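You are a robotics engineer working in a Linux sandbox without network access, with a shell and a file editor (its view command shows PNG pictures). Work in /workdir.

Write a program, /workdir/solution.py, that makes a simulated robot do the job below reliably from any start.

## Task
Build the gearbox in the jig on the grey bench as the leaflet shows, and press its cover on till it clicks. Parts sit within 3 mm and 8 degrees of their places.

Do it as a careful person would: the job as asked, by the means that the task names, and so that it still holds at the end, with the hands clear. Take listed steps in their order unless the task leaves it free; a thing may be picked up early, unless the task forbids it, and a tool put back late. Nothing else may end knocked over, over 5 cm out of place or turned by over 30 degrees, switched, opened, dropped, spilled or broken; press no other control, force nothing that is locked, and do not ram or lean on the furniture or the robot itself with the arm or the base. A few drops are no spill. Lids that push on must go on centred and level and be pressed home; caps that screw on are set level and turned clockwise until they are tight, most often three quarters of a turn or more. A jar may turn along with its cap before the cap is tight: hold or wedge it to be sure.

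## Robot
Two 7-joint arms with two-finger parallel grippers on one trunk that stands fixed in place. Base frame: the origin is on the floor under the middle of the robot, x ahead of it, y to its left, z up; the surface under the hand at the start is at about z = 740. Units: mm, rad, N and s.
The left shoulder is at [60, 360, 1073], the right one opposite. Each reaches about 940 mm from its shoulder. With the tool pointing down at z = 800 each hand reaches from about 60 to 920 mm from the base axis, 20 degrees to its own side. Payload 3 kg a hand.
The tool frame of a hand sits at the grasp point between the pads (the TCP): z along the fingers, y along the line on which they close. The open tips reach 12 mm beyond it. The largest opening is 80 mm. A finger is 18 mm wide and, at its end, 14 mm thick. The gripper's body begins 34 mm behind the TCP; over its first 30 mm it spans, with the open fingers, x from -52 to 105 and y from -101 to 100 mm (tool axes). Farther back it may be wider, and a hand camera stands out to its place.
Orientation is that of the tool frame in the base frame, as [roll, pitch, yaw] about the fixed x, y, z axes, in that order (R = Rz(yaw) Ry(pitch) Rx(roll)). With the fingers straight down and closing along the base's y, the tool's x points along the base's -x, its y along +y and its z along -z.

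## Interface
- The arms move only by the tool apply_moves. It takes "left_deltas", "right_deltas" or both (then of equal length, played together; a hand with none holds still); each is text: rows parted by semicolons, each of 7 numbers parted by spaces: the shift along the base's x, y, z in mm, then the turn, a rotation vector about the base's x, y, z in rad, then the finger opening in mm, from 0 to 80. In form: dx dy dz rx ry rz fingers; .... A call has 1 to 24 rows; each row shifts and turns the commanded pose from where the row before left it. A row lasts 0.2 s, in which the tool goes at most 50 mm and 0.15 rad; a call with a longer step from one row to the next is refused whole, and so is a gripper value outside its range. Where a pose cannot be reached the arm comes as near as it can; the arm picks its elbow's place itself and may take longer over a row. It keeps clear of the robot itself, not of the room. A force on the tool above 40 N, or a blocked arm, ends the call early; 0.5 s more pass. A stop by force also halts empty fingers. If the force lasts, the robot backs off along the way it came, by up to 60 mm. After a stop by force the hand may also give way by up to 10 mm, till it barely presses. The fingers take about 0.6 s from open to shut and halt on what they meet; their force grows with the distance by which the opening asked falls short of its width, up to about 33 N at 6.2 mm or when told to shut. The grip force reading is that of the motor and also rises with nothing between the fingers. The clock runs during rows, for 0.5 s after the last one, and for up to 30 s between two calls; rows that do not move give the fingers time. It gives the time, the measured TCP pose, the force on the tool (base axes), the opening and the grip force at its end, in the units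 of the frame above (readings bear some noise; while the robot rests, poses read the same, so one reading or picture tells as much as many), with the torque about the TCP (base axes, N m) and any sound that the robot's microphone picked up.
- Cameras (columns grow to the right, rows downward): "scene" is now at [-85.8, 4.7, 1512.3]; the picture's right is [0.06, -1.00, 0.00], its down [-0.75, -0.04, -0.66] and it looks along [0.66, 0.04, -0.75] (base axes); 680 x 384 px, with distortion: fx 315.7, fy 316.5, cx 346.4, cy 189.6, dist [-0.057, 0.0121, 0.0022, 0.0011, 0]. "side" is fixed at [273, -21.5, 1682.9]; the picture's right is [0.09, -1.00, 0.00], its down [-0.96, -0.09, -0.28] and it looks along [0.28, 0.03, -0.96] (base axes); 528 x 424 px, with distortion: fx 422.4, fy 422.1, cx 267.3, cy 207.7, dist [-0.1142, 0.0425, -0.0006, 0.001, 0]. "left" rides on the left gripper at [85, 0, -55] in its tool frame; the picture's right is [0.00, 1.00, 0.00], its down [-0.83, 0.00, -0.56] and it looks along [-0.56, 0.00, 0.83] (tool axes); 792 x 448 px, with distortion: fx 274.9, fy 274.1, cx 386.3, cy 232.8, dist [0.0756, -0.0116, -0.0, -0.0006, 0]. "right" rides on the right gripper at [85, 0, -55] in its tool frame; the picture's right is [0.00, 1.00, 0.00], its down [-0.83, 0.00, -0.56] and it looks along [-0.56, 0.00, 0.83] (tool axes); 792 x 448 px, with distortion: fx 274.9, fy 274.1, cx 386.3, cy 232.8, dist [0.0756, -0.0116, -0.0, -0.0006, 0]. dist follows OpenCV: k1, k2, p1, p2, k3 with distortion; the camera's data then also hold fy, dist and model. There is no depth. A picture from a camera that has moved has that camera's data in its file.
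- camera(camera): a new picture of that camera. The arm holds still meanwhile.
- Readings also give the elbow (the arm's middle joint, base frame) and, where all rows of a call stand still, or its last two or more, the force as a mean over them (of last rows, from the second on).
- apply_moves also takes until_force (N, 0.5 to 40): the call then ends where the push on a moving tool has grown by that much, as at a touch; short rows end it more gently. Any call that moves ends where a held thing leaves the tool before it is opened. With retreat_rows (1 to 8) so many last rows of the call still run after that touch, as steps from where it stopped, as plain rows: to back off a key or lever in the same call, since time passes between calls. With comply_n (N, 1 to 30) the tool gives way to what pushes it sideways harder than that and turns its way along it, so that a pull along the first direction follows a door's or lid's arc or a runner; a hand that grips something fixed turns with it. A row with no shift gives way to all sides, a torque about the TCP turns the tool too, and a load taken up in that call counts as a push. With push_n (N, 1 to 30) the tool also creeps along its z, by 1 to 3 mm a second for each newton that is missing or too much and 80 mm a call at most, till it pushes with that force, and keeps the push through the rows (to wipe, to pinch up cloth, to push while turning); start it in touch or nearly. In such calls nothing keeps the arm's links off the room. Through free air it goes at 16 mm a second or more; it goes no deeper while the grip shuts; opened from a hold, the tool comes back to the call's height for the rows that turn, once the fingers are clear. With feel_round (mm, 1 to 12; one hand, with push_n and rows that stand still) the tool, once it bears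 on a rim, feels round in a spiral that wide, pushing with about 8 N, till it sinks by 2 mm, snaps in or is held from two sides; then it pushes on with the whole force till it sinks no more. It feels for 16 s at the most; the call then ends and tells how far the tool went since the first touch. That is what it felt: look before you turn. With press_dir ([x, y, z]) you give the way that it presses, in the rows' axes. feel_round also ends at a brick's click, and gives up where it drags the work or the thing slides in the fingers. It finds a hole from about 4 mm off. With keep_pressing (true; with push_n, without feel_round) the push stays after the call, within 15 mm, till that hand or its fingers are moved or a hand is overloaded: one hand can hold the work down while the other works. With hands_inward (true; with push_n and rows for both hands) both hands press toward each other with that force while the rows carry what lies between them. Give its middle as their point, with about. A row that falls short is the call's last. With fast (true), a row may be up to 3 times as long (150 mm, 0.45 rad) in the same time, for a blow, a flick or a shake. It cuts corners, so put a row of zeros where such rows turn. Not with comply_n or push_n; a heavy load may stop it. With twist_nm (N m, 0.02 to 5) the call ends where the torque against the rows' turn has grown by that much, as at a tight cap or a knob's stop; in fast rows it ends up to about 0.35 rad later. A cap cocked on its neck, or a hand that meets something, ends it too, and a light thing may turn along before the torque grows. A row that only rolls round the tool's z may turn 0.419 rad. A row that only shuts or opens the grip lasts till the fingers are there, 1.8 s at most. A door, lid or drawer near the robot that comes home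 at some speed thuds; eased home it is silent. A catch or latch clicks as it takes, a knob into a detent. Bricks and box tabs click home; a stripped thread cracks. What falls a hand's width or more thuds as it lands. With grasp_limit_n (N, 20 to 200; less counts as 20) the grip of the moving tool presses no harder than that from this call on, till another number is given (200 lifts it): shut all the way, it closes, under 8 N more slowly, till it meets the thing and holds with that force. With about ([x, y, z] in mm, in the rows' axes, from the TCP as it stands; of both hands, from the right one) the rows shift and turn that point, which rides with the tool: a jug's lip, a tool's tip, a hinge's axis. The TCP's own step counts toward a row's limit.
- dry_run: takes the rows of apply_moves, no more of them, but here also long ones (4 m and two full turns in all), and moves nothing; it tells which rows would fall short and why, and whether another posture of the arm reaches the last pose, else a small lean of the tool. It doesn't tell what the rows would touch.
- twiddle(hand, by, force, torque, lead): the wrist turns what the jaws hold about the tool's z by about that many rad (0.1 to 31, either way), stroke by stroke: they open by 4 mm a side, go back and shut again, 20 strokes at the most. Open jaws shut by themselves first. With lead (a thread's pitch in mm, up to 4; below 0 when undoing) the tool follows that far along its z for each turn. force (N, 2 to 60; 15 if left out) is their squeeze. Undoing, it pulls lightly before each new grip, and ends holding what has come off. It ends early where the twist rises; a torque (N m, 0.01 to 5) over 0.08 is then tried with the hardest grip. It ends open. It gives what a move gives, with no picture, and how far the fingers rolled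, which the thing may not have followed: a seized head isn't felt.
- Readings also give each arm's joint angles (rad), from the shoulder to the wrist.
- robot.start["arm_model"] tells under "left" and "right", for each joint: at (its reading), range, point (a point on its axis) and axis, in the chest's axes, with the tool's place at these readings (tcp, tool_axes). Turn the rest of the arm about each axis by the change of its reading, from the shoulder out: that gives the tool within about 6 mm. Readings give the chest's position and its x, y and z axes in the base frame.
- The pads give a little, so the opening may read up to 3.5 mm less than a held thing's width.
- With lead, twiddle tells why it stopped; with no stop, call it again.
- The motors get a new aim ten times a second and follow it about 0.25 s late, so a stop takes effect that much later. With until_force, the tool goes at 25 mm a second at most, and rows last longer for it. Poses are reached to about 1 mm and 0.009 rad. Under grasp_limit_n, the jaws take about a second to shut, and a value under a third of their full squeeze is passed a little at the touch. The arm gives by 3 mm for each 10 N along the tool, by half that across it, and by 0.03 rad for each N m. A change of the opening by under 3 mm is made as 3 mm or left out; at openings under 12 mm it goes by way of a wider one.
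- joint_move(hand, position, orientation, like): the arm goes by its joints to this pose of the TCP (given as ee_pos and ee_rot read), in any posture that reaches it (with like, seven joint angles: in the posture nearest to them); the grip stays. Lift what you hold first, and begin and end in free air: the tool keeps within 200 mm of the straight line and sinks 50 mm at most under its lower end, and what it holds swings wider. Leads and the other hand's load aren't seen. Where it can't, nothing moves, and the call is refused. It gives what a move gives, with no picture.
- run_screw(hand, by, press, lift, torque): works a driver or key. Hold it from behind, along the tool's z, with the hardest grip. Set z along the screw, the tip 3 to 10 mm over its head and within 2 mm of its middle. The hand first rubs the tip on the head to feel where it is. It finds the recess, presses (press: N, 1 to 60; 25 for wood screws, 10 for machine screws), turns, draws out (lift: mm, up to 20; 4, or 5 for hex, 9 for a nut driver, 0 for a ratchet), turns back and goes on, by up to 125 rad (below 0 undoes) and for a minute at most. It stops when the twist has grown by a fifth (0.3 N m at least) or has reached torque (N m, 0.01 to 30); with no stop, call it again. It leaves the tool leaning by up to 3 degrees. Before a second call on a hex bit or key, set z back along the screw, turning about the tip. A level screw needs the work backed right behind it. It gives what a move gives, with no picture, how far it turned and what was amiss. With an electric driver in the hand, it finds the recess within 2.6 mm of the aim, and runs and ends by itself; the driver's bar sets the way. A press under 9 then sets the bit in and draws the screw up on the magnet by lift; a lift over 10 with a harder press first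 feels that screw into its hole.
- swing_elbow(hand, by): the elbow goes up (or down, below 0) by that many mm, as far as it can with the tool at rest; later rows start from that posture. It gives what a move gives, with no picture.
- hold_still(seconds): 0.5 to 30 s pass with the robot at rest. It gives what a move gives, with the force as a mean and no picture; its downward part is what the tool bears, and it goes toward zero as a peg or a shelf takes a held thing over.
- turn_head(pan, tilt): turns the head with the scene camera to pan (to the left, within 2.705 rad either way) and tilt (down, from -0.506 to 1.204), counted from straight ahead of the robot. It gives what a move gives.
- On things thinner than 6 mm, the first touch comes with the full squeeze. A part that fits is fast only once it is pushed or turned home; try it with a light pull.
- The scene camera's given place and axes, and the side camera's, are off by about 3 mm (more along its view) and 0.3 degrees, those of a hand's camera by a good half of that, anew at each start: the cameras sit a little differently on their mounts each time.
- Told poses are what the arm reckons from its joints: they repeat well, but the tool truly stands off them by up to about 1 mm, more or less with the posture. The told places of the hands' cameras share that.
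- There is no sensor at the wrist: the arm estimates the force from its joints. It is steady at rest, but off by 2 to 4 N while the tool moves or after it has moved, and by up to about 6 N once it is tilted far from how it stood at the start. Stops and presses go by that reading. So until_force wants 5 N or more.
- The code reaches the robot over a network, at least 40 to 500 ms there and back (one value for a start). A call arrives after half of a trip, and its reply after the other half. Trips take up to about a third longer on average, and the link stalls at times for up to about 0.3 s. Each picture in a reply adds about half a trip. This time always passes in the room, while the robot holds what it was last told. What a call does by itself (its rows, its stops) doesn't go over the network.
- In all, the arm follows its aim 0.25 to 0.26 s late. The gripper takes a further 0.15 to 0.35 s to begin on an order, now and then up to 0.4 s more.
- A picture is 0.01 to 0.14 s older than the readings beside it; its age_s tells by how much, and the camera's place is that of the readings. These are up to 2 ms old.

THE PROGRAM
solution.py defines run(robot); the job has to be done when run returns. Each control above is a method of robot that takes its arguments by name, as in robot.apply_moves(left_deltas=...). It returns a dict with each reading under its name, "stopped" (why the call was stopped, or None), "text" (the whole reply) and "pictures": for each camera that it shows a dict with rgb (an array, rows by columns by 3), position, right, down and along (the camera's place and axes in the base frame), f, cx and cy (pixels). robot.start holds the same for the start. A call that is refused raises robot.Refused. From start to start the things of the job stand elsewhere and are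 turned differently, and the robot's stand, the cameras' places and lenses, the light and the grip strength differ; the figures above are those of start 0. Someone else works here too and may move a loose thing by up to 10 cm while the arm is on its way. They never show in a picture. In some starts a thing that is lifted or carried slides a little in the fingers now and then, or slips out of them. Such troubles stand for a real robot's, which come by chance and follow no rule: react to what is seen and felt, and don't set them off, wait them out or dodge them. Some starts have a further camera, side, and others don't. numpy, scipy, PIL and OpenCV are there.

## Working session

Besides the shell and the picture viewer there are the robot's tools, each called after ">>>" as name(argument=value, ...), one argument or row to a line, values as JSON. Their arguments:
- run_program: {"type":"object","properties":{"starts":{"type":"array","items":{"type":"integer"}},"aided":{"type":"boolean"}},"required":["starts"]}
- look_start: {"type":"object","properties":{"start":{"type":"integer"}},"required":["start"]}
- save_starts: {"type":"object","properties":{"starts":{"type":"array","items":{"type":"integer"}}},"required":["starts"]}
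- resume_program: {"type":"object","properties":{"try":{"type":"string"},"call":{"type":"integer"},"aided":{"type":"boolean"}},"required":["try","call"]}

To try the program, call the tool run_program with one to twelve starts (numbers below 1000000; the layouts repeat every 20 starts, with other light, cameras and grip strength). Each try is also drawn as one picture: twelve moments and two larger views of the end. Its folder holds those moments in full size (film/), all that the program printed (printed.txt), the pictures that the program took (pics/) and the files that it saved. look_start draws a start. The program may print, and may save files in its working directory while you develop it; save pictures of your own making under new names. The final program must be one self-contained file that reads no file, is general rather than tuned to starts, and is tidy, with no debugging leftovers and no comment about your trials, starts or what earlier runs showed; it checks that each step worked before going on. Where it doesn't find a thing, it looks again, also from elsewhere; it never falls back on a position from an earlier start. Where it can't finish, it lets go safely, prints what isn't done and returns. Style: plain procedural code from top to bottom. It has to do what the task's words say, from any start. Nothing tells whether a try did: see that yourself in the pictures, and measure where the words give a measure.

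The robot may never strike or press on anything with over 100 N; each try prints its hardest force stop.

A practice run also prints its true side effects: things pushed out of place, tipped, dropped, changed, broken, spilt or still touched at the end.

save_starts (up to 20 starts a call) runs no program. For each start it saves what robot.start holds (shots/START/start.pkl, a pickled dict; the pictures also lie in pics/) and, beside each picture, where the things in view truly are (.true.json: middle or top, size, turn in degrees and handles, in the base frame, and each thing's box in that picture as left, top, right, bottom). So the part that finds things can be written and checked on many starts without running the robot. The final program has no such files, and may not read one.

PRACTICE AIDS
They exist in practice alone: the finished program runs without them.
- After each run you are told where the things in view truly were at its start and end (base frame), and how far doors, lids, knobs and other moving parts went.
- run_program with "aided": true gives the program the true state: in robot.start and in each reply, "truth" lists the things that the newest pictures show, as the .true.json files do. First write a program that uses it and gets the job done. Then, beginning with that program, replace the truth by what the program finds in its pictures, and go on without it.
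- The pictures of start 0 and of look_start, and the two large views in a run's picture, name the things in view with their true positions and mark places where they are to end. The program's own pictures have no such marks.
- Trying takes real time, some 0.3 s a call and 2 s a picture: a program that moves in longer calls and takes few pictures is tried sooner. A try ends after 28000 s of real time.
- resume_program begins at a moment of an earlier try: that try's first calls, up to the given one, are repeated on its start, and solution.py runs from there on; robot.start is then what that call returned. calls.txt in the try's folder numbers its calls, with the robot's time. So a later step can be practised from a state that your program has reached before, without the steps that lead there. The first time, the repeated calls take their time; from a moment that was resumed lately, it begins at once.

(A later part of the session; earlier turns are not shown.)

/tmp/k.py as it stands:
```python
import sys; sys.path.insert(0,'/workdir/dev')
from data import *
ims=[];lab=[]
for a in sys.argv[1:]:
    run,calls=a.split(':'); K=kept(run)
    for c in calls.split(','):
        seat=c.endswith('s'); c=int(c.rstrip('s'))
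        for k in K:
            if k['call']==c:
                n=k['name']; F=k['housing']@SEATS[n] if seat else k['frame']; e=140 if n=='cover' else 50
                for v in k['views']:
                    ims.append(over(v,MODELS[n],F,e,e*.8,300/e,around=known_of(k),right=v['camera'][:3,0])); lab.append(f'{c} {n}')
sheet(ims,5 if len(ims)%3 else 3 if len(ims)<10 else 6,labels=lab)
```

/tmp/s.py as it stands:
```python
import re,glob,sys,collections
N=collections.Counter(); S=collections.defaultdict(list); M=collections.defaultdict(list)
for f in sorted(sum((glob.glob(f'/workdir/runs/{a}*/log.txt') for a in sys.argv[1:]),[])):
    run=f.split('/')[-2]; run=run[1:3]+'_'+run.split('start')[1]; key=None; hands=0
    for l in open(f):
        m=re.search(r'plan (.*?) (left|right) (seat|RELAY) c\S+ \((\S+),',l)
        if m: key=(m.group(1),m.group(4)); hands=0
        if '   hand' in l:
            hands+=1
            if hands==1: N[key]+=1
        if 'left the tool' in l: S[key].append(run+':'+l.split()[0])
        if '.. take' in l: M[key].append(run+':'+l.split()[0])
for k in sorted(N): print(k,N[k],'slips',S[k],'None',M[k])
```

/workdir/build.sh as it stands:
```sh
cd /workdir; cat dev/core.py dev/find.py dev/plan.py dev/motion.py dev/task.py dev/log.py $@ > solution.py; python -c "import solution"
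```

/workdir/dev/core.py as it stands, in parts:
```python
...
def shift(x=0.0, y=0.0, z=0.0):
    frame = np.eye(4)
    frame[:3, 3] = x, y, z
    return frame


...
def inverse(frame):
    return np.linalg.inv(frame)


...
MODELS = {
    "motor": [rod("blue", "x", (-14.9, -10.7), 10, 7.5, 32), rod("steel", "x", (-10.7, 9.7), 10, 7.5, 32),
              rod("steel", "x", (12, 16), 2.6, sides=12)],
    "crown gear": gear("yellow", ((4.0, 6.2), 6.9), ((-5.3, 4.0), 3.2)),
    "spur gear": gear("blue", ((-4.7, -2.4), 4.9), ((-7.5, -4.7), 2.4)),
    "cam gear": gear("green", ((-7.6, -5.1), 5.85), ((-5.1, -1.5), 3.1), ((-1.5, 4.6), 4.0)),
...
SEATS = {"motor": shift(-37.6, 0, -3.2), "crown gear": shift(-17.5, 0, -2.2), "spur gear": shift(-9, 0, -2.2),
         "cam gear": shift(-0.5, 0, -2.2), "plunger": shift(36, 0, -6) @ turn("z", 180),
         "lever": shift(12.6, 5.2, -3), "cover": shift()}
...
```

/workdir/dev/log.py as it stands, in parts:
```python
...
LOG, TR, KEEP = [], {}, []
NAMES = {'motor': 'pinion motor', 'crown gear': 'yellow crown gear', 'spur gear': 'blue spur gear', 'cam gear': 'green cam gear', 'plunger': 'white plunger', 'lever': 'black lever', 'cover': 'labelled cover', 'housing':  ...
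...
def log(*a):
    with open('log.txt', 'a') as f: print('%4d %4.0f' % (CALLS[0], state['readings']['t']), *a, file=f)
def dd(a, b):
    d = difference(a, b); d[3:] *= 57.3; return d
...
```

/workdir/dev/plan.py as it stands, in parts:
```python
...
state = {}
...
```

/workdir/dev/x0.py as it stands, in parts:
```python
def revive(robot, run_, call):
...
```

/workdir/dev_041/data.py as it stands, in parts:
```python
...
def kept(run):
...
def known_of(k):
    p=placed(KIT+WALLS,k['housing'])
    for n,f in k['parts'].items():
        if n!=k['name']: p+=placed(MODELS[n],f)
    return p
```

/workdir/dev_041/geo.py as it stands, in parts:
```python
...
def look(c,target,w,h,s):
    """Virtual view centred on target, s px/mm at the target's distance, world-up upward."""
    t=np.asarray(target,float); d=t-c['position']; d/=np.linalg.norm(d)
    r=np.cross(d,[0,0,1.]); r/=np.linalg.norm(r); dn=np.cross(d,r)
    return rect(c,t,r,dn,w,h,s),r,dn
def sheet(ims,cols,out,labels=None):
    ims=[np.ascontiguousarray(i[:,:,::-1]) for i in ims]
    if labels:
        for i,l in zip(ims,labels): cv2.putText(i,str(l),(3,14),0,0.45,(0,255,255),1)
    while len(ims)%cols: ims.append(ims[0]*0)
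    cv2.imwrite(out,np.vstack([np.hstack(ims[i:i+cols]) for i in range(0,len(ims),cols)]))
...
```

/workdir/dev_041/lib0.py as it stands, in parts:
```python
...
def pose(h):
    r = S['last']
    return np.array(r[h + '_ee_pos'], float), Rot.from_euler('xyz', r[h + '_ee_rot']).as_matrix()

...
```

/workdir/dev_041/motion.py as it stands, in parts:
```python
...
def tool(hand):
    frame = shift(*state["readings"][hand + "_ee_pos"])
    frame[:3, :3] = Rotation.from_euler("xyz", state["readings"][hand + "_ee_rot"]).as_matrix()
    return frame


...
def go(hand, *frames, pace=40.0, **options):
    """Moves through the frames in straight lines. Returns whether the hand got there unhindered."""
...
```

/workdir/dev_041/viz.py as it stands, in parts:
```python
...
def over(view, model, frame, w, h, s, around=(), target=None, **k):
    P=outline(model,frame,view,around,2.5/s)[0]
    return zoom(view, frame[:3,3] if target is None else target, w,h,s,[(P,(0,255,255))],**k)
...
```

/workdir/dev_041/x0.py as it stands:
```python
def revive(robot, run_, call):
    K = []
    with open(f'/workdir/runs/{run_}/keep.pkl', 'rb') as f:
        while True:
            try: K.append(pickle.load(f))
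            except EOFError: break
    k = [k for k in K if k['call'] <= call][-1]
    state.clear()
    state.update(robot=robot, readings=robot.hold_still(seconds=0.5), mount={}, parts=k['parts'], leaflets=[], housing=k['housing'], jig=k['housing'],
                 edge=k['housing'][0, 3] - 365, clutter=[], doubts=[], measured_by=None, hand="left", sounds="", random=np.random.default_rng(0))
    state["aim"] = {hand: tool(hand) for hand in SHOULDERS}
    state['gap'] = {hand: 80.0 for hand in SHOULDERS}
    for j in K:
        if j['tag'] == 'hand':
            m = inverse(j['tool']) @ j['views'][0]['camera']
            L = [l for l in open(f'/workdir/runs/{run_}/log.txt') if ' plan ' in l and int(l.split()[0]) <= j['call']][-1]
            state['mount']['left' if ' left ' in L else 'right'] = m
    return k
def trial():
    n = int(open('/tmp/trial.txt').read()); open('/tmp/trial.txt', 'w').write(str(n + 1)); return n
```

>>> run_program(
  starts=[72,73,74,75,76,77,78,79,80,81,82,83],
  aided=true,
)

```text
start 72: the program ran to its end; ended at 1290 s after 794 calls; force stops 0; side effects: none; picture: runs/055_start72/film.png
truly, at the start (base frame, mm): pinion motor middle [715.0, 307.0, 748.0], turned -58.0 degrees; yellow crown gear middle [587.0, -59.0, 745.0], turned -1.0 degrees; blue spur gear middle [675.0, 247.0, 760.0], turned -90.0 degrees; green cam gear middle [675.0, 163.0, 760.0], turned -90.0 degrees; white plunger middle [675.0, -110.0, 757.0], turned 90.0 degrees; black lever middle [717.0, -75.0, 747.0], turned -14.0 degrees; labelled cover middle [775.0, -135.0, 754.0], turned -90.0 degrees; open housing middle [715.0, 30.0, 754.0], turned -90.0 degrees; pond disc middle [700.0, -355.0, 754.0], turned -90.0 degrees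; orange fish middle [830.0, -310.0, 759.0], turned -140.0 degrees; orange fish middle [830.0, -354.0, 759.0], turned -90.0 degrees; gearbox leaflet middle [953.0, 26.0, 873.0], turned -104.0 degrees; orange fish middle [830.0, -398.0, 759.0], turned -40.0 degrees; purple fish middle [830.0, -442.0, 759.0], turned -115.0 degrees
truly, at the end (base frame, mm): pinion motor middle [716.0, 67.0, 757.0], turned -90.0 degrees; yellow crown gear middle [715.0, 48.0, 758.0], turned -89.0 degrees; blue spur gear middle [715.0, 40.0, 758.0], turned -91.0 degrees; green cam gear middle [716.0, 32.0, 758.0], turned -90.0 degrees; white plunger middle [715.0, -7.0, 754.0], turned 91.0 degrees; black lever middle [721.0, 13.0, 757.0], turned -91.0 degrees; labelled cover middle [716.0, 31.0, 764.0], turned -92.0 degrees; game motor middle [666.0, -731.0, 748.0], turned -4.0 degrees; game tub middle [715.0, -570.0, 755.0], turned -90.0 degrees
The gearbox is built and its cover has clicked.

start 73: the program ran to its end; ended at 787 s after 553 calls; force stops 0; side effects: none; picture: runs/055_start73/film.png
truly, at the start (base frame, mm): pinion motor middle [678.0, 113.0, 748.0], turned 133.0 degrees; yellow crown gear middle [719.0, -94.0, 745.0], turned 68.0 degrees; blue spur gear middle [575.0, 197.0, 760.0], turned -90.0 degrees; green cam gear middle [575.0, 113.0, 760.0], turned -90.0 degrees; white plunger middle [575.0, -160.0, 757.0], turned 90.0 degrees; black lever middle [634.0, -180.0, 747.0], turned 36.0 degrees; labelled cover middle [675.0, -185.0, 754.0], turned -90.0 degrees; open housing middle [615.0, -20.0, 754.0], turned -90.0 degrees; pond disc middle [600.0, -405.0, 754.0], turned -90.0 degrees; orange fish middle [730.0, -360.0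, 759.0], turned -140.0 degrees; orange fish middle [730.0, -404.0, 759.0], turned -90.0 degrees; orange fish middle [730.0, -448.0, 759.0], turned -40.0 degrees
truly, at the end (base frame, mm): pinion motor middle [615.0, 17.0, 757.0], turned -91.0 degrees; yellow crown gear middle [616.0, -2.0, 758.0], turned -90.0 degrees; blue spur gear middle [616.0, -11.0, 758.0], turned -91.0 degrees; green cam gear middle [616.0, -19.0, 758.0], turned -89.0 degrees; white plunger middle [615.0, -56.0, 754.0], turned 91.0 degrees; black lever middle [621.0, -38.0, 757.0], turned -90.0 degrees; labelled cover middle [615.0, -20.0, 764.0], turned -90.0 degrees; game tub middle [615.0, -620.0, 755.0], turned -90.0 degrees; game motor middle [566.0, -781.0, 748.0], turned -4.0 degrees; pond disc middle [600.0, -405.0, 754.0], turned -90.0 degrees; purple fish middle [730.0, -580.0, 759.0], turned -15.0 degrees; purple fish middle [730.0, -536.0, 759.0], turned -65.0 degrees
The gearbox is built and its cover has clicked.

start 74: the program ran to its end; ended at 1506 s after 873 calls; force stops 0; side effects: none; picture: runs/055_start74/film.png
truly, at the start (base frame, mm): pinion motor middle [515.0, 96.0, 748.0], turned -17.0 degrees; yellow crown gear middle [548.0, -153.0, 746.0], turned 128.0 degrees; blue spur gear middle [575.0, 197.0, 760.0], turned -90.0 degrees; green cam gear middle [575.0, 113.0, 760.0], turned -90.0 degrees; white plunger middle [575.0, -160.0, 757.0], turned 90.0 degrees; black lever middle [513.0, -240.0, 747.0], turned 118.0 degrees; labelled cover middle [675.0, -185.0, 754.0], turned -90.0 degrees; orange fish middle [730.0, -360.0, 759.0], turned -140.0 degrees; open housing middle [615.0, -20.0, 754.0], turned -90.0 degrees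; pond disc middle [600.0, -405.0, 754.0], turned -90.0 degrees; orange fish middle [730.0, -404.0, 759.0], turned -90.0 degrees; gearbox leaflet middle [854.0, -62.0, 873.0], turned -78.0 degrees; orange fish middle [730.0, -448.0, 759.0], turned -40.0 degrees; purple fish middle [730.0, -492.0, 759.0], turned -115.0 degrees; purple fish middle [730.0, -536.0, 759.0], turned -65.0 degrees
truly, at the end (base frame, mm): pinion motor middle [616.0, 18.0, 757.0], turned -90.0 degrees; yellow crown gear middle [616.0, -2.0, 758.0], turned -90.0 degrees; green cam gear middle [616.0, -18.0, 758.0], turned -90.0 degrees; white plunger middle [614.0, -55.0, 754.0], turned 91.0 degrees; black lever middle [621.0, -37.0, 757.0], turned -90.0 degrees; labelled cover middle [615.0, -19.0, 764.0], turned -90.0 degrees; game tub middle [615.0, -620.0, 755.0], turned -90.0 degrees; game motor middle [566.0, -781.0, 748.0], turned -4.0 degrees; pond disc middle [600.0, -405.0, 754.0], turned -90.0 degrees; purple fish middle [730.0, -580.0, 759.0], turned -15.0 degrees; purple fish middle [730.0, -536.0, 759.0], turned -65.0 degrees
The gearbox is built and its cover has clicked.

start 75: the program ran to its end; ended at 698 s after 479 calls; force stops 0; side effects: none; picture: runs/055_start75/film.png
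truly, at the start (base frame, mm): pinion motor middle [518.0, -28.0, 748.0], turned 33.0 degrees; yellow crown gear middle [649.0, 150.0, 745.0], turned 37.0 degrees; blue spur gear middle [575.0, 197.0, 760.0], turned -90.0 degrees; green cam gear middle [575.0, 113.0, 760.0], turned -90.0 degrees; white plunger middle [575.0, -160.0, 757.0], turned 90.0 degrees; black lever middle [543.0, -70.0, 747.0], turned -176.0 degrees; labelled cover middle [676.0, -181.0, 754.0], turned -93.0 degrees; pond disc middle [600.0, -405.0, 754.0], turned -90.0 degrees; open housing middle [615.0, -20.0, 754.0], turned -90.0 degrees; orange fish middle [730.0, -360.0, 759.0], turned -140.0 degrees; orange fish middle [730.0, -404.0, 759.0], turned -90.0 degrees; gearbox leaflet middle [850.0, -95.0, 873.0], turned -87.0 degrees; orange fish middle [730.0, -448.0, 759.0], turned -40.0 degrees
truly, at the end (base frame, mm): pinion motor middle [616.0, 18.0, 757.0], turned -91.0 degrees; yellow crown gear middle [616.0, -2.0, 758.0], turned -91.0 degrees; blue spur gear middle [616.0, -11.0, 758.0], turned -91.0 degrees; green cam gear middle [616.0, -19.0, 758.0], turned -90.0 degrees; white plunger middle [615.0, -55.0, 754.0], turned 90.0 degrees; black lever middle [620.0, -37.0, 757.0], turned -90.0 degrees; labelled cover middle [615.0, -20.0, 764.0], turned -90.0 degrees; game tub middle [615.0, -620.0, 755.0], turned -90.0 degrees; game motor middle [566.0, -781.0, 748.0], turned -4.0 degrees; pond disc middle [600.0, -405.0, 754.0], turned -90.0 degrees; purple fish middle [730.0, -580.0, 759.0], turned -15.0 degrees; purple fish middle [730.0, -536.0, 759.0], turned -65.0 degrees
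The gearbox is built and its cover has clicked.

start 76: the program ran to its end; ended at 863 s after 624 calls; force stops 0; side effects: none; picture: runs/055_start76/film.png
truly, at the start (base frame, mm): pinion motor middle [596.0, 63.0, 748.0], turned -36.0 degrees; yellow crown gear middle [761.0, 215.0, 745.0], turned 145.0 degrees; blue spur gear middle [675.0, 197.0, 760.0], turned -90.0 degrees; green cam gear middle [675.0, 113.0, 760.0], turned -90.0 degrees; white plunger middle [675.0, -160.0, 757.0], turned 90.0 degrees; black lever middle [792.0, 82.0, 747.0], turned -133.0 degrees; labelled cover middle [777.0, -62.0, 744.0], turned -91.0 degrees; pond disc middle [700.0, -405.0, 754.0], turned -90.0 degrees; open housing middle [715.0, -20.0, 754.0], turned -90.0 degrees; orange fish middle [830.0, -360.0, 759.0], turned -140.0 degrees; orange fish middle [830.0, -404.0, 759.0], turned -90.0 degrees; orange fish middle [830.0, -448.0, 759.0], turned -40.0 degrees; purple fish middle [830.0, -492.0, 759.0], turned -115.0 degrees
truly, at the end (base frame, mm): pinion motor middle [714.0, 18.0, 757.0], turned -89.0 degrees; yellow crown gear middle [714.0, -2.0, 758.0], turned -90.0 degrees; green cam gear middle [715.0, -19.0, 758.0], turned -90.0 degrees; white plunger middle [714.0, -56.0, 754.0], turned -90.0 degrees; black lever middle [792.0, 82.0, 747.0], turned -133.0 degrees; labelled cover middle [777.0, -62.0, 744.0], turned -91.0 degrees; game motor middle [666.0, -781.0, 748.0], turned -4.0 degrees; game tub middle [715.0, -620.0, 755.0], turned -90.0 degrees
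Not finished: the plunger is not in its place.

start 77: the program ran to its end; ended at 1193 s after 750 calls; force stops 0; side effects: none; picture: runs/055_start77/film.png
truly, at the start (base frame, mm): pinion motor middle [459.0, -89.0, 748.0], turned 70.0 degrees; yellow crown gear middle [686.0, -49.0, 745.0], turned 88.0 degrees; blue spur gear middle [575.0, 97.0, 760.0], turned -90.0 degrees; green cam gear middle [575.0, 13.0, 760.0], turned -90.0 degrees; white plunger middle [575.0, -260.0, 757.0], turned 90.0 degrees; black lever middle [484.0, -227.0, 747.0], turned 48.0 degrees; labelled cover middle [724.0, -291.0, 744.0], turned -102.0 degrees; pond disc middle [600.0, -505.0, 754.0], turned -90.0 degrees; open housing middle [615.0, -120.0, 754.0], turned -90.0 degrees; orange fish middle [730.0, -460.0, 759.0], turned -140.0 degrees; orange fish middle [730.0, -504.0, 759.0], turned -90.0 degrees; orange fish middle [730.0, -548.0, 759.0], turned -40.0 degrees; small parts carton middle [945.0, 430.0, 805.0], turned -94.0 degrees
truly, at the end (base frame, mm): pinion motor middle [616.0, -83.0, 757.0], turned -90.0 degrees; yellow crown gear middle [614.0, -102.0, 758.0], turned -90.0 degrees; blue spur gear middle [615.0, -110.0, 758.0], turned -89.0 degrees; green cam gear middle [615.0, -119.0, 758.0], turned 91.0 degrees; white plunger middle [615.0, -156.0, 754.0], turned 90.0 degrees; black lever middle [621.0, -138.0, 757.0], turned -90.0 degrees; labelled cover middle [615.0, -119.0, 764.0], turned -90.0 degrees; pond disc middle [600.0, -505.0, 754.0], turned -90.0 degrees; game tub middle [615.0, -720.0, 755.0], turned -90.0 degrees; game motor middle [566.0, -881.0, 748.0], turned -4.0 degrees; purple fish middle [730.0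, -592.0, 759.0], turned -115.0 degrees; purple fish middle [730.0, -636.0, 759.0], turned -65.0 degrees; orange fish middle [730.0, -548.0, 759.0], turned -40.0 degrees; purple fish middle [730.0, -680.0, 759.0], turned -15.0 degrees
The gearbox is built and its cover has clicked.

start 78: the program ran to its end; ended at 524 s after 300 calls; force stops 0; side effects: none; picture: runs/055_start78/film.png
truly, at the start (base frame, mm): pinion motor middle [737.0, 244.0, 748.0], turned -75.0 degrees; yellow crown gear middle [780.0, 38.0, 745.0], turned -33.0 degrees; blue spur gear middle [625.0, 197.0, 760.0], turned -90.0 degrees; green cam gear middle [625.0, 113.0, 760.0], turned -90.0 degrees; white plunger middle [625.0, -160.0, 757.0], turned 90.0 degrees; black lever middle [605.0, -54.0, 747.0], turned 104.0 degrees; labelled cover middle [792.0, -155.0, 744.0], turned -95.0 degrees; pond disc middle [650.0, -405.0, 754.0], turned -90.0 degrees; orange fish middle [780.0, -360.0, 759.0], turned -140.0 degrees; orange fish middle [780.0, -404.0, 759.0], turned -90.0 degrees; open housing middle [665.0, -20.0, 754.0], turned -90.0 degrees; orange fish middle [780.0, -448.0, 759.0], turned -40.0 degrees; purple fish middle [780.0, -492.0, 759.0], turned -115.0 degrees; purple fish middle [780.0, -536.0, 759.0], turned -65.0 degrees; gearbox leaflet middle [931.0, 81.0, 873.0], turned -90.0 degrees
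truly, at the end (base frame, mm): pinion motor middle [665.0, 17.0, 757.0], turned -91.0 degrees; yellow crown gear middle [666.0, -3.0, 758.0], turned -89.0 degrees; blue spur gear middle [666.0, -11.0, 758.0], turned -90.0 degrees; green cam gear middle [666.0, -22.0, 754.0], turned -53.0 degrees; white plunger middle [625.0, -160.0, 757.0], turned 90.0 degrees; black lever middle [605.0, -54.0, 747.0], turned 104.0 degrees; labelled cover middle [792.0, -155.0, 744.0], turned -95.0 degrees; game motor middle [616.0, -781.0, 748.0], turned -4.0 degrees; game tub middle [665.0, -619.0, 755.0], turned -90.0 degrees; pond disc middle [650.0, -405.0, 754.0], turned -90.0 degrees
Not finished: the cam gear is not in its place.

start 79: the program ran to its end; ended at 705 s after 554 calls; force stops 0; side effects: none; picture: runs/055_start79/film.png
truly, at the start (base frame, mm): pinion motor middle [693.0, 35.0, 748.0], turned -69.0 degrees; yellow crown gear middle [541.0, 104.0, 745.0], turned 150.0 degrees; blue spur gear middle [575.0, 197.0, 760.0], turned -90.0 degrees; green cam gear middle [575.0, 113.0, 760.0], turned -90.0 degrees; white plunger middle [575.0, -160.0, 757.0], turned 90.0 degrees; black lever middle [484.0, -189.0, 747.0], turned 29.0 degrees; labelled cover middle [696.0, -185.0, 750.0], turned -94.0 degrees; orange fish middle [730.0, -360.0, 759.0], turned -140.0 degrees; orange fish middle [730.0, -404.0, 759.0], turned -90.0 degrees; pond disc middle [600.0, -405.0, 754.0], turned -90.0 degrees; orange fish middle [730.0, -448.0, 759.0], turned -40.0 degrees; open housing middle [615.0, -20.0, 754.0], turned -90.0 degrees; purple fish middle [730.0, -492.0, 759.0], turned -115.0 degrees; purple fish middle [730.0, -536.0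, 759.0], turned -65.0 degrees; gearbox leaflet middle [843.0, 50.0, 873.0], turned -94.0 degrees; purple fish middle [730.0, -580.0, 759.0], turned -15.0 degrees
truly, at the end (base frame, mm): pinion motor middle [615.0, 18.0, 757.0], turned -90.0 degrees; yellow crown gear middle [615.0, -2.0, 758.0], turned -91.0 degrees; blue spur gear middle [616.0, -10.0, 758.0], turned -90.0 degrees; green cam gear middle [615.0, -19.0, 758.0], turned -91.0 degrees; white plunger middle [615.0, -55.0, 754.0], turned 90.0 degrees; black lever middle [621.0, -37.0, 757.0], turned -89.0 degrees; labelled cover middle [615.0, -19.0, 764.0], turned -90.0 degrees; game tub middle [615.0, -619.0, 755.0], turned -90.0 degrees; game motor middle [566.0, -781.0, 748.0], turned -4.0 degrees; pond disc middle [600.0, -405.0, 754.0], turned -90.0 degrees; purple fish middle [730.0, -580.0, 759.0], turned -15.0 degrees; purple fish middle [730.0, -536.0, 759.0], turned -65.0 degrees
The gearbox is built and its cover has clicked.

start 80: the program ran to its end; ended at 1025 s after 609 calls; force stops 0; side effects: none; picture: runs/055_start80/film.png
truly, at the start (base frame, mm): pinion motor middle [470.0, 147.0, 748.0], turned 16.0 degrees; yellow crown gear middle [730.0, 85.0, 745.0], turned -7.0 degrees; blue spur gear middle [575.0, 197.0, 760.0], turned -90.0 degrees; green cam gear middle [575.0, 113.0, 760.0], turned -90.0 degrees; white plunger middle [575.0, -160.0, 757.0], turned 90.0 degrees; black lever middle [560.0, -256.0, 747.0], turned 7.0 degrees; labelled cover middle [715.0, -112.0, 744.0], turned -69.0 degrees; pond disc middle [600.0, -405.0, 754.0], turned -90.0 degrees; orange fish middle [730.0, -360.0, 759.0], turned -140.0 degrees; orange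 fish middle [730.0, -404.0, 759.0], turned -90.0 degrees; orange fish middle [730.0, -448.0, 759.0], turned -40.0 degrees; open housing middle [615.0, -20.0, 754.0], turned -90.0 degrees; purple fish middle [730.0, -492.0, 759.0], turned -115.0 degrees; purple fish middle [730.0, -536.0, 759.0], turned -65.0 degrees
truly, at the end (base frame, mm): pinion motor middle [616.0, 18.0, 757.0], turned -90.0 degrees; yellow crown gear middle [615.0, -2.0, 758.0], turned -90.0 degrees; blue spur gear middle [615.0, -11.0, 758.0], turned -91.0 degrees; green cam gear middle [615.0, -19.0, 758.0], turned -90.0 degrees; white plunger middle [615.0, -55.0, 754.0], turned 89.0 degrees; black lever middle [621.0, -38.0, 757.0], turned -90.0 degrees; labelled cover middle [615.0, -20.0, 764.0], turned -91.0 degrees; game tub middle [615.0, -620.0, 755.0], turned -90.0 degrees; game motor middle [566.0, -781.0, 748.0], turned -4.0 degrees; pond disc middle [600.0, -405.0, 754.0], turned -90.0 degrees; purple fish middle [730.0, -580.0, 759.0], turned -15.0 degrees; purple fish middle [730.0, -536.0, 759.0], turned -65.0 degrees
The gearbox is built and its cover has clicked.

start 81: the program ran to its end; ended at 836 s after 667 calls; force stops 0; side effects: none; picture: runs/055_start81/film.png
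truly, at the start (base frame, mm): pinion motor middle [695.0, 93.0, 748.0], turned -93.0 degrees; yellow crown gear middle [758.0, 156.0, 745.0], turned -52.0 degrees; blue spur gear middle [625.0, 197.0, 760.0], turned -90.0 degrees; green cam gear middle [625.0, 113.0, 760.0], turned -90.0 degrees; white plunger middle [625.0, -160.0, 757.0], turned 90.0 degrees; black lever middle [648.0, -272.0, 747.0], turned 60.0 degrees; labelled cover middle [725.0, -185.0, 754.0], turned -90.0 degrees; pond disc middle [650.0, -405.0, 754.0], turned -90.0 degrees; open housing middle [665.0, -20.0, 754.0], turned -90.0 degrees; orange fish middle [780.0, -360.0, 759.0], turned -140.0 degrees; orange fish middle [780.0, -404.0, 759.0], turned -90.0 degrees; gearbox leaflet middle [903.0, -99.0, 873.0], turned -79.0 degrees; orange fish middle [780.0, -448.0, 759.0], turned -40.0 degrees
truly, at the end (base frame, mm): pinion motor middle [665.0, 18.0, 757.0], turned -92.0 degrees; yellow crown gear middle [666.0, -2.0, 758.0], turned -89.0 degrees; blue spur gear middle [665.0, -11.0, 758.0], turned -88.0 degrees; green cam gear middle [665.0, -19.0, 758.0], turned -89.0 degrees; white plunger middle [663.0, -56.0, 754.0], turned 87.0 degrees; black lever middle [670.0, -37.0, 757.0], turned -93.0 degrees; labelled cover middle [665.0, -19.0, 764.0], turned -91.0 degrees; game motor middle [616.0, -781.0, 748.0], turned -4.0 degrees; game tub middle [665.0, -620.0, 755.0], turned -90.0 degrees; pond disc middle [650.0, -405.0, 754.0], turned -90.0 degrees
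The gearbox is built and its cover has clicked.

start 82: the program ran to its end; ended at 623 s after 420 calls; force stops 0; side effects: none; picture: runs/055_start82/film.png
truly, at the start (base frame, mm): pinion motor middle [585.0, 301.0, 748.0], turned 87.0 degrees; yellow crown gear middle [727.0, 33.0, 745.0], turned -119.0 degrees; blue spur gear middle [625.0, 247.0, 760.0], turned -90.0 degrees; green cam gear middle [625.0, 163.0, 760.0], turned -90.0 degrees; white plunger middle [625.0, -110.0, 757.0], turned 90.0 degrees; black lever middle [524.0, -109.0, 747.0], turned -74.0 degrees; labelled cover middle [682.0, -182.0, 744.0], turned -82.0 degrees; orange fish middle [780.0, -310.0, 759.0], turned -140.0 degrees; pond disc middle [650.0, -355.0, 754.0], turned -90.0 degrees; orange fish middle [780.0, -354.0, 759.0], turned -90.0 degrees; orange fish middle [780.0, -398.0, 759.0], turned -40.0 degrees; open housing middle [665.0, 30.0, 754.0], turned -90.0 degrees; purple fish middle [780.0, -442.0, 759.0], turned -115.0 degrees; gearbox leaflet middle [925.0, -48.0, 873.0], turned -101.0 degrees; purple fish middle [780.0, -486.0, 759.0], turned -65.0 degrees; purple fish middle [780.0, -530.0, 759.0], turned -15.0 degrees
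truly, at the end (base frame, mm): pinion motor middle [666.0, 68.0, 757.0], turned -90.0 degrees; yellow crown gear middle [665.0, 48.0, 758.0], turned -91.0 degrees; blue spur gear middle [666.0, 38.0, 758.0], turned -90.0 degrees; green cam gear middle [665.0, 30.0, 758.0], turned -90.0 degrees; white plunger middle [665.0, -6.0, 754.0], turned 90.0 degrees; black lever middle [524.0, -109.0, 747.0], turned -74.0 degrees; labelled cover middle [682.0, -182.0, 744.0], turned -82.0 degrees; game motor middle [616.0, -731.0, 748.0], turned -4.0 degrees; game tub middle [665.0, -569.0, 755.0], turned -90.0 degrees
Not finished: the lever is not in its place.

start 83: the program ran to its end; ended at 686 s after 476 calls; force stops 0; side effects: none; picture: runs/055_start83/film.png
truly, at the start (base frame, mm): pinion motor middle [569.0, -111.0, 748.0], turned -70.0 degrees; yellow crown gear middle [655.0, -194.0, 745.0], turned 126.0 degrees; blue spur gear middle [675.0, 97.0, 760.0], turned -90.0 degrees; green cam gear middle [675.0, 13.0, 760.0], turned -90.0 degrees; white plunger middle [675.0, -260.0, 757.0], turned 90.0 degrees; black lever middle [700.0, -257.0, 748.0], turned -128.0 degrees; labelled cover middle [775.0, -324.0, 754.0], turned -92.0 degrees; pond disc middle [700.0, -505.0, 754.0], turned -90.0 degrees; open housing middle [715.0, -120.0, 754.0], turned -90.0 degrees; orange fish middle [830.0, -460.0, 759.0], turned -140.0 degrees
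truly, at the end (base frame, mm): pinion motor middle [715.0, -81.0, 757.0], turned -90.0 degrees; yellow crown gear middle [715.0, -102.0, 758.0], turned -88.0 degrees; blue spur gear middle [716.0, -111.0, 758.0], turned -88.0 degrees; green cam gear middle [715.0, -118.0, 758.0], turned -90.0 degrees; white plunger middle [713.0, -155.0, 754.0], turned 90.0 degrees; black lever middle [721.0, -137.0, 757.0], turned -91.0 degrees; labelled cover middle [715.0, -119.0, 764.0], turned -90.0 degrees; pond disc middle [700.0, -505.0, 754.0], turned -90.0 degrees
The gearbox is built and its cover has clicked.
```

```bash
cd /workdir; cat > /tmp/l.sh <<'E'
# usage: l.sh run from to
cat /workdir/runs/$1/log.txt | awk -v a=${2:-0} -v b=${3:-9999} '$1>=a && $1<=b' | grep -v "${4:-   hand}" | sed 's/ H \[.*//; s/; the commanded pose.*//; s/  */ /g; s/\[ /[/g; s/the force on the tool changed by as much as was asked/touch/; s/apply_moves//; s/moved \[[^]]*\]//' | cut -c1-170
E
for r in 76 78 82; do echo $r; sh /tmp/l.sh 055_start$r 0 9999 | tail -14; done; python /tmp/s.py 055; grep -h final runs/055*/log.txt
```

```text
76
 456 615 look plunger right ['0.54'] at [411.2 -20. 743.7]  T[-0.2 -0.1 0.3] y94 t84
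 458 615 plan plunger right RELAY c68.2 (30, 36) take [416.5 -20.7 755.7] y179 p3 r-2 put [600.7 -20. 757.5] y0 p29 r0 drop -10.0
 487 660 look plunger right ['0.64'] at [599.5 -20.1 744.4]  T[0.5 0.2 -0.4] y-88 t117
 489 660 plan plunger right RELAY c67.0 (30, 36) take [595.9 -20. 756. ] y3 p-2 r-1 put [602. -20. 756.3] y0 p24 r0 drop -10.0
 516 702 look plunger right ['0.60'] at [595.7 -19.4 744.5]  T[1.3 -0.5 -0.5] y-92 t84
 518 702 plan plunger right RELAY c68.5 (30, 36) take [591.4 -18.5 756.9] y0 p8 r-3 put [601.8 -21. 757.4] y-30 p36 r0 drop -10.0
 548 750 look plunger right ['0.69'] at [600.6 -19.6 744.1]  T[0.4 -0.3 -0.1] y-124 t117
 550 750 plan plunger right RELAY c67.6 (30, 36) take [596.4 -16.3 756.1] y-32 p2 r-2 put [600.7 -20. 757.5] y0 p29 r0 drop -10.0
 580 798 look plunger right ['0.63'] at [595.5 -20.2 744.9]  T[0.5 -0.7 -0.9] y-89 t84
 582 798 plan plunger right seat c1.5 (7.5, 13.5) take [595.5 -18.8 756.5] y88 p-2 r0 put [714.6 -53.5 773.4] y89 p0 r0 drop 7.5
 622 847 look plunger right ['0.58', '0.81'] SEAT [-0.3 0.2 0.3 -0.8 -120. 134. ] T[-0.1 -0.5 -0.3] y-90 t84
 622 847 NO PLAN plunger
 622 847 .. nudge ['plunger'] False
 624 863 end 1459
78
 212 358 look spur gear left ['0.90'] SEAT [0.8 -0.6 -0.1 -1.1 -0.1 -0.5] T[0.6 0.3 0.4] y-89 t22
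 221 373 look cam gear left ['0.94'] at [624.9 113.6 759.6]  T[0.1 -0.6 0.4] y-90 t0
 223 373 plan cam gear left RELAY c17.5 (11.7, 17.7) take [618.5 113.6 769.6] y0 p0 r0 put [515.7 -70. 756.3] y0 p0 r0 drop -11.4
 260 432 look cam gear left ['0.88'] at [523.1 -71.4 743.6]  T[-0.1 0.4 1.4] y-89 t15
 262 432 plan cam gear left seat c1.8 (12.2, 18.2) take [522.5 -73.4 757.2] y-87 p0 r-3 put [662.8 -20.9 774.7] y-89 p0 r0 drop 4.0
 277 455 !!  {'until_force': 8} stopped in row 2 (left hand): touch
 286 472 look cam gear left ['0.36', '0.89'] SEAT [1.2 0.7 -1.1 -42. -6. 14.9] T[0.2 -0.2 0.8] y-91 t47
 286 472 NO PLAN cam gear
 290 490 !!  {'until_force': 8} stopped in row 6 (left hand): touch
 291 493 .. nudge ['cam gear'] True
 298 506 look cam gear left ['0.35', '0.89'] SEAT [3. 0.5 -4.5 -11.6 -5. 44.3] T[-0. 0.4 0.8] y-53 t36
 298 506 NO PLAN cam gear
 298 506 .. nudge ['cam gear'] False
 300 524 end 1168
82
 270 393 plan cam gear left RELAY c17.3 (11.7, 17.7) take [618.5 162.9 770. ] y0 p0 r0 put [539.7 30. 756.3] y0 p0 r0 drop -12.0
 299 436 look cam gear left ['0.69', '0.64'] at [546.5 30.6 745. ]  T[0.5 0.4 0. ] y-90 t15
 301 436 plan cam gear left seat c0.1 (12.2, 18.2) take [547.5 28.6 758.3] y-91 p0 r-10 put [663.9 28.2 775.2] y-90 p0 r0 drop 4.0
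 317 463 .. take ['cam gear'] None
 334 489 look cam gear right ['0.92'] at [546.5 31.5 745. ]  T[-0.5 0.5 -1. ] y-88 t18
 336 489 plan cam gear right seat c0.1 (12.2, 18.2) take [547.5 29.4 758.3] y89 p0 r10 put [664.2 28.2 776.2] y89 p0 r0 drop 4.0
 366 531 look cam gear right ['1.02'] SEAT [0. -0.4 0.1 -0.3 0.1 0.3] T[-0.5 -0. -1. ] y-90 t22
 382 551 look plunger right ['0.92'] at [625.5 -110.2 757.7]  T[-0.5 0.3 -0.7] y90 t0
 384 551 plan plunger right seat c1.5 (7.5, 13.5) take [625.5 -108.2 769.2] y90 p0 r0 put [665.9 -4.7 774.1] y89 p0 r0 drop 7.5
 408 586 look plunger right ['0.93'] SEAT [-0. -0.1 0.4 -0.1 -0.4 -0.5] T[-0.6 0.8 -1.4] y90 t0
 418 606 look lever left ['0.61', '0.68'] at [823.6 -45.3 746.4]  T[-300. -68.8 0. ] y-74 t25
 418 606 NO PLAN lever
 418 606 .. nudge ['lever'] False
 420 623 end 1319
('cam gear', '11.7') 13 slips ['55_81:307'] None ['55_81:281']
('cam gear', '12.2') 13 slips [] None ['55_82:317']
('cover', '24') 14 slips ['55_74:796'] None []
('cover', '72.1') 6 slips [] None ['55_72:448', '55_72:465', '55_72:505', '55_72:712']
('crown gear', '13.8') 2 slips [] None []
('crown gear', '2.2') 16 slips [] None ['55_77:155', '55_83:120']
('lever', '13') 1 slips [] None []
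('lever', '28.6') 1 slips [] None []
('lever', '6.4') 13 slips ['55_74:350'] None ['55_80:425']
('motor', '20') 15 slips ['55_73:75'] None ['55_73:77', '55_81:54']
('motor', '31') 2 slips [] None []
('plunger', '30') 5 slips [] None []
('plunger', '7.5') 12 slips ['55_76:374'] None ['55_76:376']
('spur gear', '2.3') 13 slips ['55_82:205'] None ['55_82:207']
```

```bash
cd /workdir; sh /tmp/l.sh 055_start76 360 460; grep ready runs/055*/log.txt | cut -c9-; sh /tmp/l.sh 055_start78 260 290 xxx; OMP_NUM_THREADS=1 python /tmp/k.py 055_start76:580,622 055_start82:418 055_start78:260,286,298
```

```text
 361 463 plan plunger right seat c1.5 (7.5, 13.5) take [674.8 -157.8 768.7] y89 p0 r0 put [714.6 -53.5 773.4] y89 p0 r0 drop 7.5
 374 478 !!  {} stopped in row 2 (right hand): the held thing left the tool
 376 481 .. take ['plunger'] None
 385 490 look plunger right ['0.14'] at [674.3 -151.3 752.4]  T[57.7 -3.6 -8.4] y104 t0
 385 490 .. look_at ['plunger', 'right'] False
 416 548 look plunger right ['0.67', '0.47'] at [732.3 -155. 745.3]  T[-0.3 -0.1 -1.3] y104 t0
 416 548 .. search ['plunger'] True
 425 570 look plunger right ['0.63'] at [732.6 -155.4 743.3]  T[-0.6 0.3 0.7] y104 t0
 427 570 plan plunger right RELAY c44.0 (30, 36) take [736.7 -154.1 754.6] y14 p6 r-1 put [407.3 -20. 755.4] y0 p-54 r0 drop -8.3
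 456 615 look plunger right ['0.54'] at [411.2 -20. 743.7]  T[-0.2 -0.1 0.3] y94 t84
 458 615 plan plunger right RELAY c68.2 (30, 36) take [416.5 -20.7 755.7] y179 p3 r-2 put [600.7 -20. 757.5] y0 p29 r0 drop -10.0
_start72/log.txt:  39   53 ready [] 3
_start73/log.txt:  39   47 ready [] 3
_start74/log.txt:  39   51 ready [] 3
_start75/log.txt:  39   52 ready [] 3
_start76/log.txt:  39   45 ready ['lever'] 5
_start77/log.txt:  39   53 ready [] 2
_start78/log.txt:  39   60 ready [] 4
_start79/log.txt:  39   44 ready [] 4
_start80/log.txt:  39   55 ready [] 3
_start81/log.txt:  39   41 ready [] 5
_start82/log.txt:  39   52 ready ['lever', 'cover'] 4
_start83/log.txt:  39   48 ready [] 2
 260 432 look cam gear left ['0.88'] at [523.1 -71.4 743.6]  T[-0.1 0.4 1.4] y-89 t15
 262 432 plan cam gear left seat c1.8 (12.2, 18.2) take [522.5 -73.4 757.2] y-87 p0 r-3 put [662.8 -20.9 774.7] y-89 p0 r0 drop 4.0
 265 439 hand [0.3 0.2 -0.3] [0.1 -0. 0. ] 0.64 gap 17.8 T[-0.1 0.4 1.4] y-89 t15 
 273 450 hand [-0.1 0.9 -0.3] [0. -0. -0.] 0.51 gap 11.5 T[-0.2 -0.6 1.2] y-88 t15 
 276 455 hand [-0.1 0.8 2.2] [-0. 0. -0.1] 0.87 gap 11.5 T[0.5 -1.1 2. ] y-89 t15 Hagain [-0.4 0. -0. ] 0.89
 277 455 !!  {'until_force': 8} stopped in row 2 (left hand): touch
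 286 472 look cam gear left ['0.36', '0.89'] SEAT [1.2 0.7 -1.1 -42. -6. 14.9] T[0.2 -0.2 0.8] y-91 t47
 286 472 NO PLAN cam gear
 290 490 !!  {'until_force': 8} stopped in row 6 (left hand): touch
```

View /tmp/a.png

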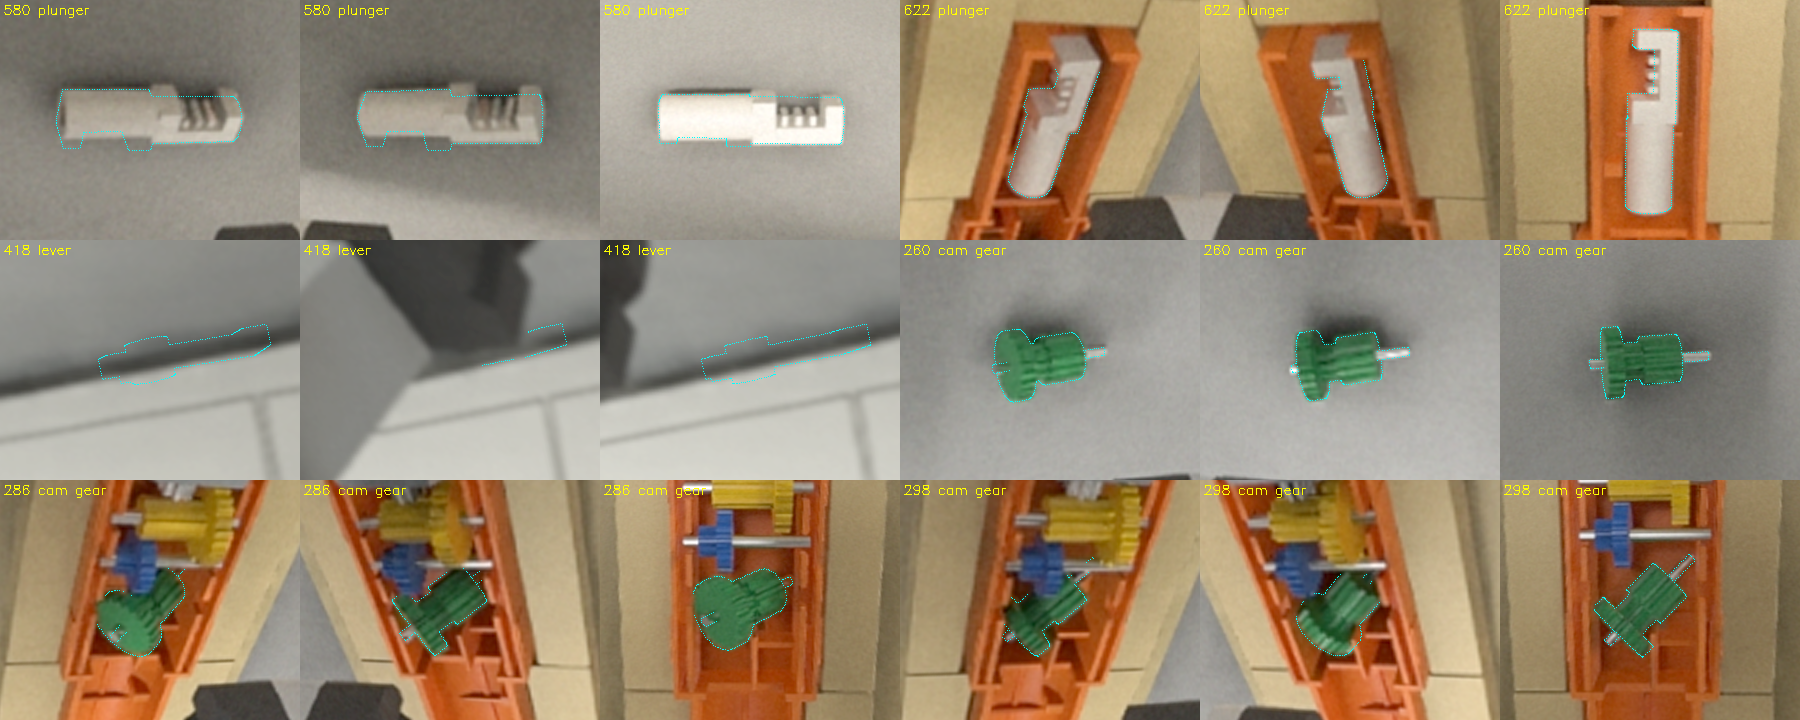

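```bash
cd /workdir; cat > /tmp/v.py <<'E'
import sys; sys.path.insert(0,'/workdir/dev')
from data import *
ims=[];lab=[]
for a in sys.argv[1:]:
    run,calls=a.split(':'); K=kept(run)
    for c in calls.split(','):
        for k in K:
            if k['call']==int(c):
                n=k['name']; F=k['frame']; e=60
                for v in k['views']:
                    ims.append(over(v,MODELS[n],F,e,e*.8,450/e,around=known_of(k),right=v['camera'][:3,0])); lab.append(f'{c} {n}')
sheet(ims,3,labels=lab)
E
OMP_NUM_THREADS=1 python /tmp/v.py 055_start78:265,273,276; sed -n 266,282p runs/055_start78/calls.txt | tr '\n' ';'
```

```text
266 441.2 s apply_moves;267 442.6 s apply_moves;268 444.0 s apply_moves;269 445.4 s apply_moves;270 446.7 s apply_moves;271 448.1 s apply_moves;272 449.9 s apply_moves;273 450.3 s camera;274 452.6 s apply_moves;275 455.4 s apply_moves;276 455.9 s camera;277 458.0 s apply_moves;278 459.7 s apply_moves;279 461.4 s apply_moves;280 463.6 s apply_moves;281 465.9 s apply_moves;282 466.3 s camera;
```

View /tmp/a.png

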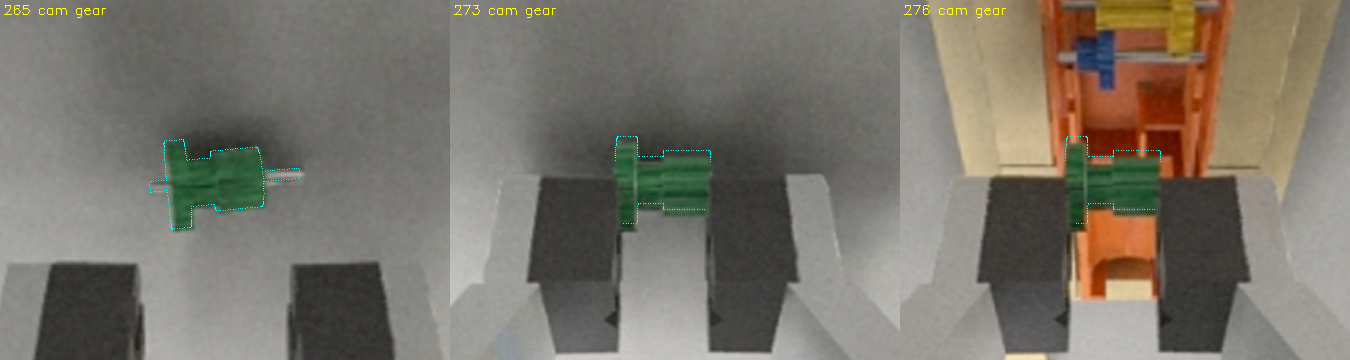

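```bash
cd /workdir; cat > dev/x.py <<'E'
def run(robot):
    k = revive(robot, '055_start78', 276); hand = 'left'; name = 'cam gear'
    state['gap'][hand] = 9.2
    held = inverse(k['tool']) @ k['frame']
    H = state['housing']; goal = H @ shift(0, -0.6, 4) @ SEATS[name]
    print(dd(goal, tool(hand) @ held))
    ims = []
    for z in (4, 3, 2, 1, 0.5, 0, -0.5):
        go(hand, shift(z=z) @ goal @ inverse(held))
        v = look(hand); ims.append(v['rgb'][230:400, 280:500])
        print(z, dd(goal, tool(hand) @ held)[:3], state['readings']['left_wrist_force'], [(TR[NAMES[n]]['centre'], TR[NAMES[n]]['tilt']) for n in ('cam gear', 'spur gear', 'housing')])
    cv2.imwrite('/tmp/a.png', cv2.resize(np.hstack(ims[::2])[..., ::-1], None, fx=2, fy=2, interpolation=cv2.INTER_CUBIC))
E
sh build.sh dev/x0.py dev/x.py
```

```text
(no output)
```

>>> resume_program(
  try="055_start78",
  call=276,
  aided=true,
)

```text
start 78: the program ran to its end; ended at 472 s after 15 calls; force stops 0; side effects: gb cam is still touched; picture: runs/056_start78/film.png
truly, at the start (base frame, mm): pinion motor middle [737.0, 244.0, 748.0], turned -75.0 degrees; yellow crown gear middle [780.0, 38.0, 745.0], turned -33.0 degrees; blue spur gear middle [625.0, 197.0, 760.0], turned -90.0 degrees; green cam gear middle [625.0, 113.0, 760.0], turned -90.0 degrees; white plunger middle [625.0, -160.0, 757.0], turned 90.0 degrees; black lever middle [605.0, -54.0, 747.0], turned 104.0 degrees; labelled cover middle [792.0, -155.0, 744.0], turned -95.0 degrees; pond disc middle [650.0, -405.0, 754.0], turned -90.0 degrees; orange fish middle [780.0, -360.0, 759.0], turned -140.0 degrees; orange fish middle [780.0, -404.0, 759.0], turned -90.0 degrees; open housing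 middle [665.0, -20.0, 754.0], turned -90.0 degrees; orange fish middle [780.0, -448.0, 759.0], turned -40.0 degrees; purple fish middle [780.0, -492.0, 759.0], turned -115.0 degrees; purple fish middle [780.0, -536.0, 759.0], turned -65.0 degrees; gearbox leaflet middle [931.0, 81.0, 873.0], turned -90.0 degrees
truly, at the end (base frame, mm): pinion motor middle [665.0, 18.0, 757.0], turned -88.0 degrees; yellow crown gear middle [665.0, -3.0, 758.0], turned -89.0 degrees; blue spur gear middle [665.0, -11.0, 758.0], turned -89.0 degrees; green cam gear middle [665.0, -19.0, 762.0], turned -89.0 degrees; white plunger middle [625.0, -160.0, 757.0], turned 90.0 degrees; black lever middle [605.0, -54.0, 747.0], turned 104.0 degrees; labelled cover middle [792.0, -155.0, 744.0], turned -95.0 degrees; open housing middle [665.0, -20.0, 754.0], turned -89.0 degrees; gearbox leaflet middle [931.0, 81.0, 873.0], turned -90.0 degrees; orange fish middle [780.0, -360.0, 759.0], turned -140.0 degrees; pond disc middle [650.0, -405.0, 754.0], turned -90.0 degrees; game motor middle [616.0, -781.0, 748.0], turned -4.0 degrees; game tub middle [665.0, -619.0, 755.0], turned -90.0 degrees; orange fish middle [780.0, -404.0, 759.0], turned -90.0 degrees; orange fish middle [780.0, -448.0, 759.0], turned -40.0 degrees
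[ 0.1 -0.7 12.   0.2 -0.3  0.1]
4 [-0.4 -0.1  3.6] [-0.3, -0.3, 0.7] [([664.0, -19.0, 766.0], 15), ([665.0, -11.0, 758.0], 22), ([665.0, -20.0, 754.0], 0)]
3 [-0.6 -0.1  2.5] [0.4, -1.0, 0.4] [([664.0, -19.0, 765.0], 15), ([665.0, -11.0, 758.0], 22), ([665.0, -20.0, 754.0], 0)]
2 [-0.3  0.1  1.6] [0.6, -0.4, 0.4] [([664.0, -19.0, 764.0], 15), ([665.0, -11.0, 758.0], 22), ([665.0, -20.0, 754.0], 0)]
1 [-0.3  0.2  0.7] [0.9, -0.1, 0.5] [([665.0, -19.0, 763.0], 15), ([665.0, -11.0, 758.0], 22), ([665.0, -20.0, 754.0], 0)]
0.5 [-0.3  0.2  0.7] [1.0, -0.2, 0.3] [([665.0, -19.0, 763.0], 15), ([665.0, -11.0, 758.0], 22), ([665.0, -20.0, 754.0], 0)]
0 [-0.5  0.1 -0.4] [1.1, -0.9, 0.6] [([665.0, -19.0, 762.0], 15), ([665.0, -11.0, 758.0], 22), ([665.0, -20.0, 754.0], 0)]
-0.5 [-0.5  0.1 -0.4] [0.8, -0.9, 0.5] [([665.0, -19.0, 762.0], 15), ([665.0, -11.0, 758.0], 22), ([665.0, -20.0, 754.0], 0)]
```

```bash
cd /workdir; cat > dev/x.py <<'E'
def run(robot):
    print(robot.start['text'][:420])
    k = revive(robot, '055_start78', 276); hand = 'left'; name = 'cam gear'
    held = inverse(k['tool']) @ k['frame']
    H = state['housing']; goal = H @ shift(0, -0.6, 4) @ SEATS[name]
    print(dd(goal, tool(hand) @ held))
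E
sh build.sh dev/x0.py dev/x.py
```

```text
(no output)
```

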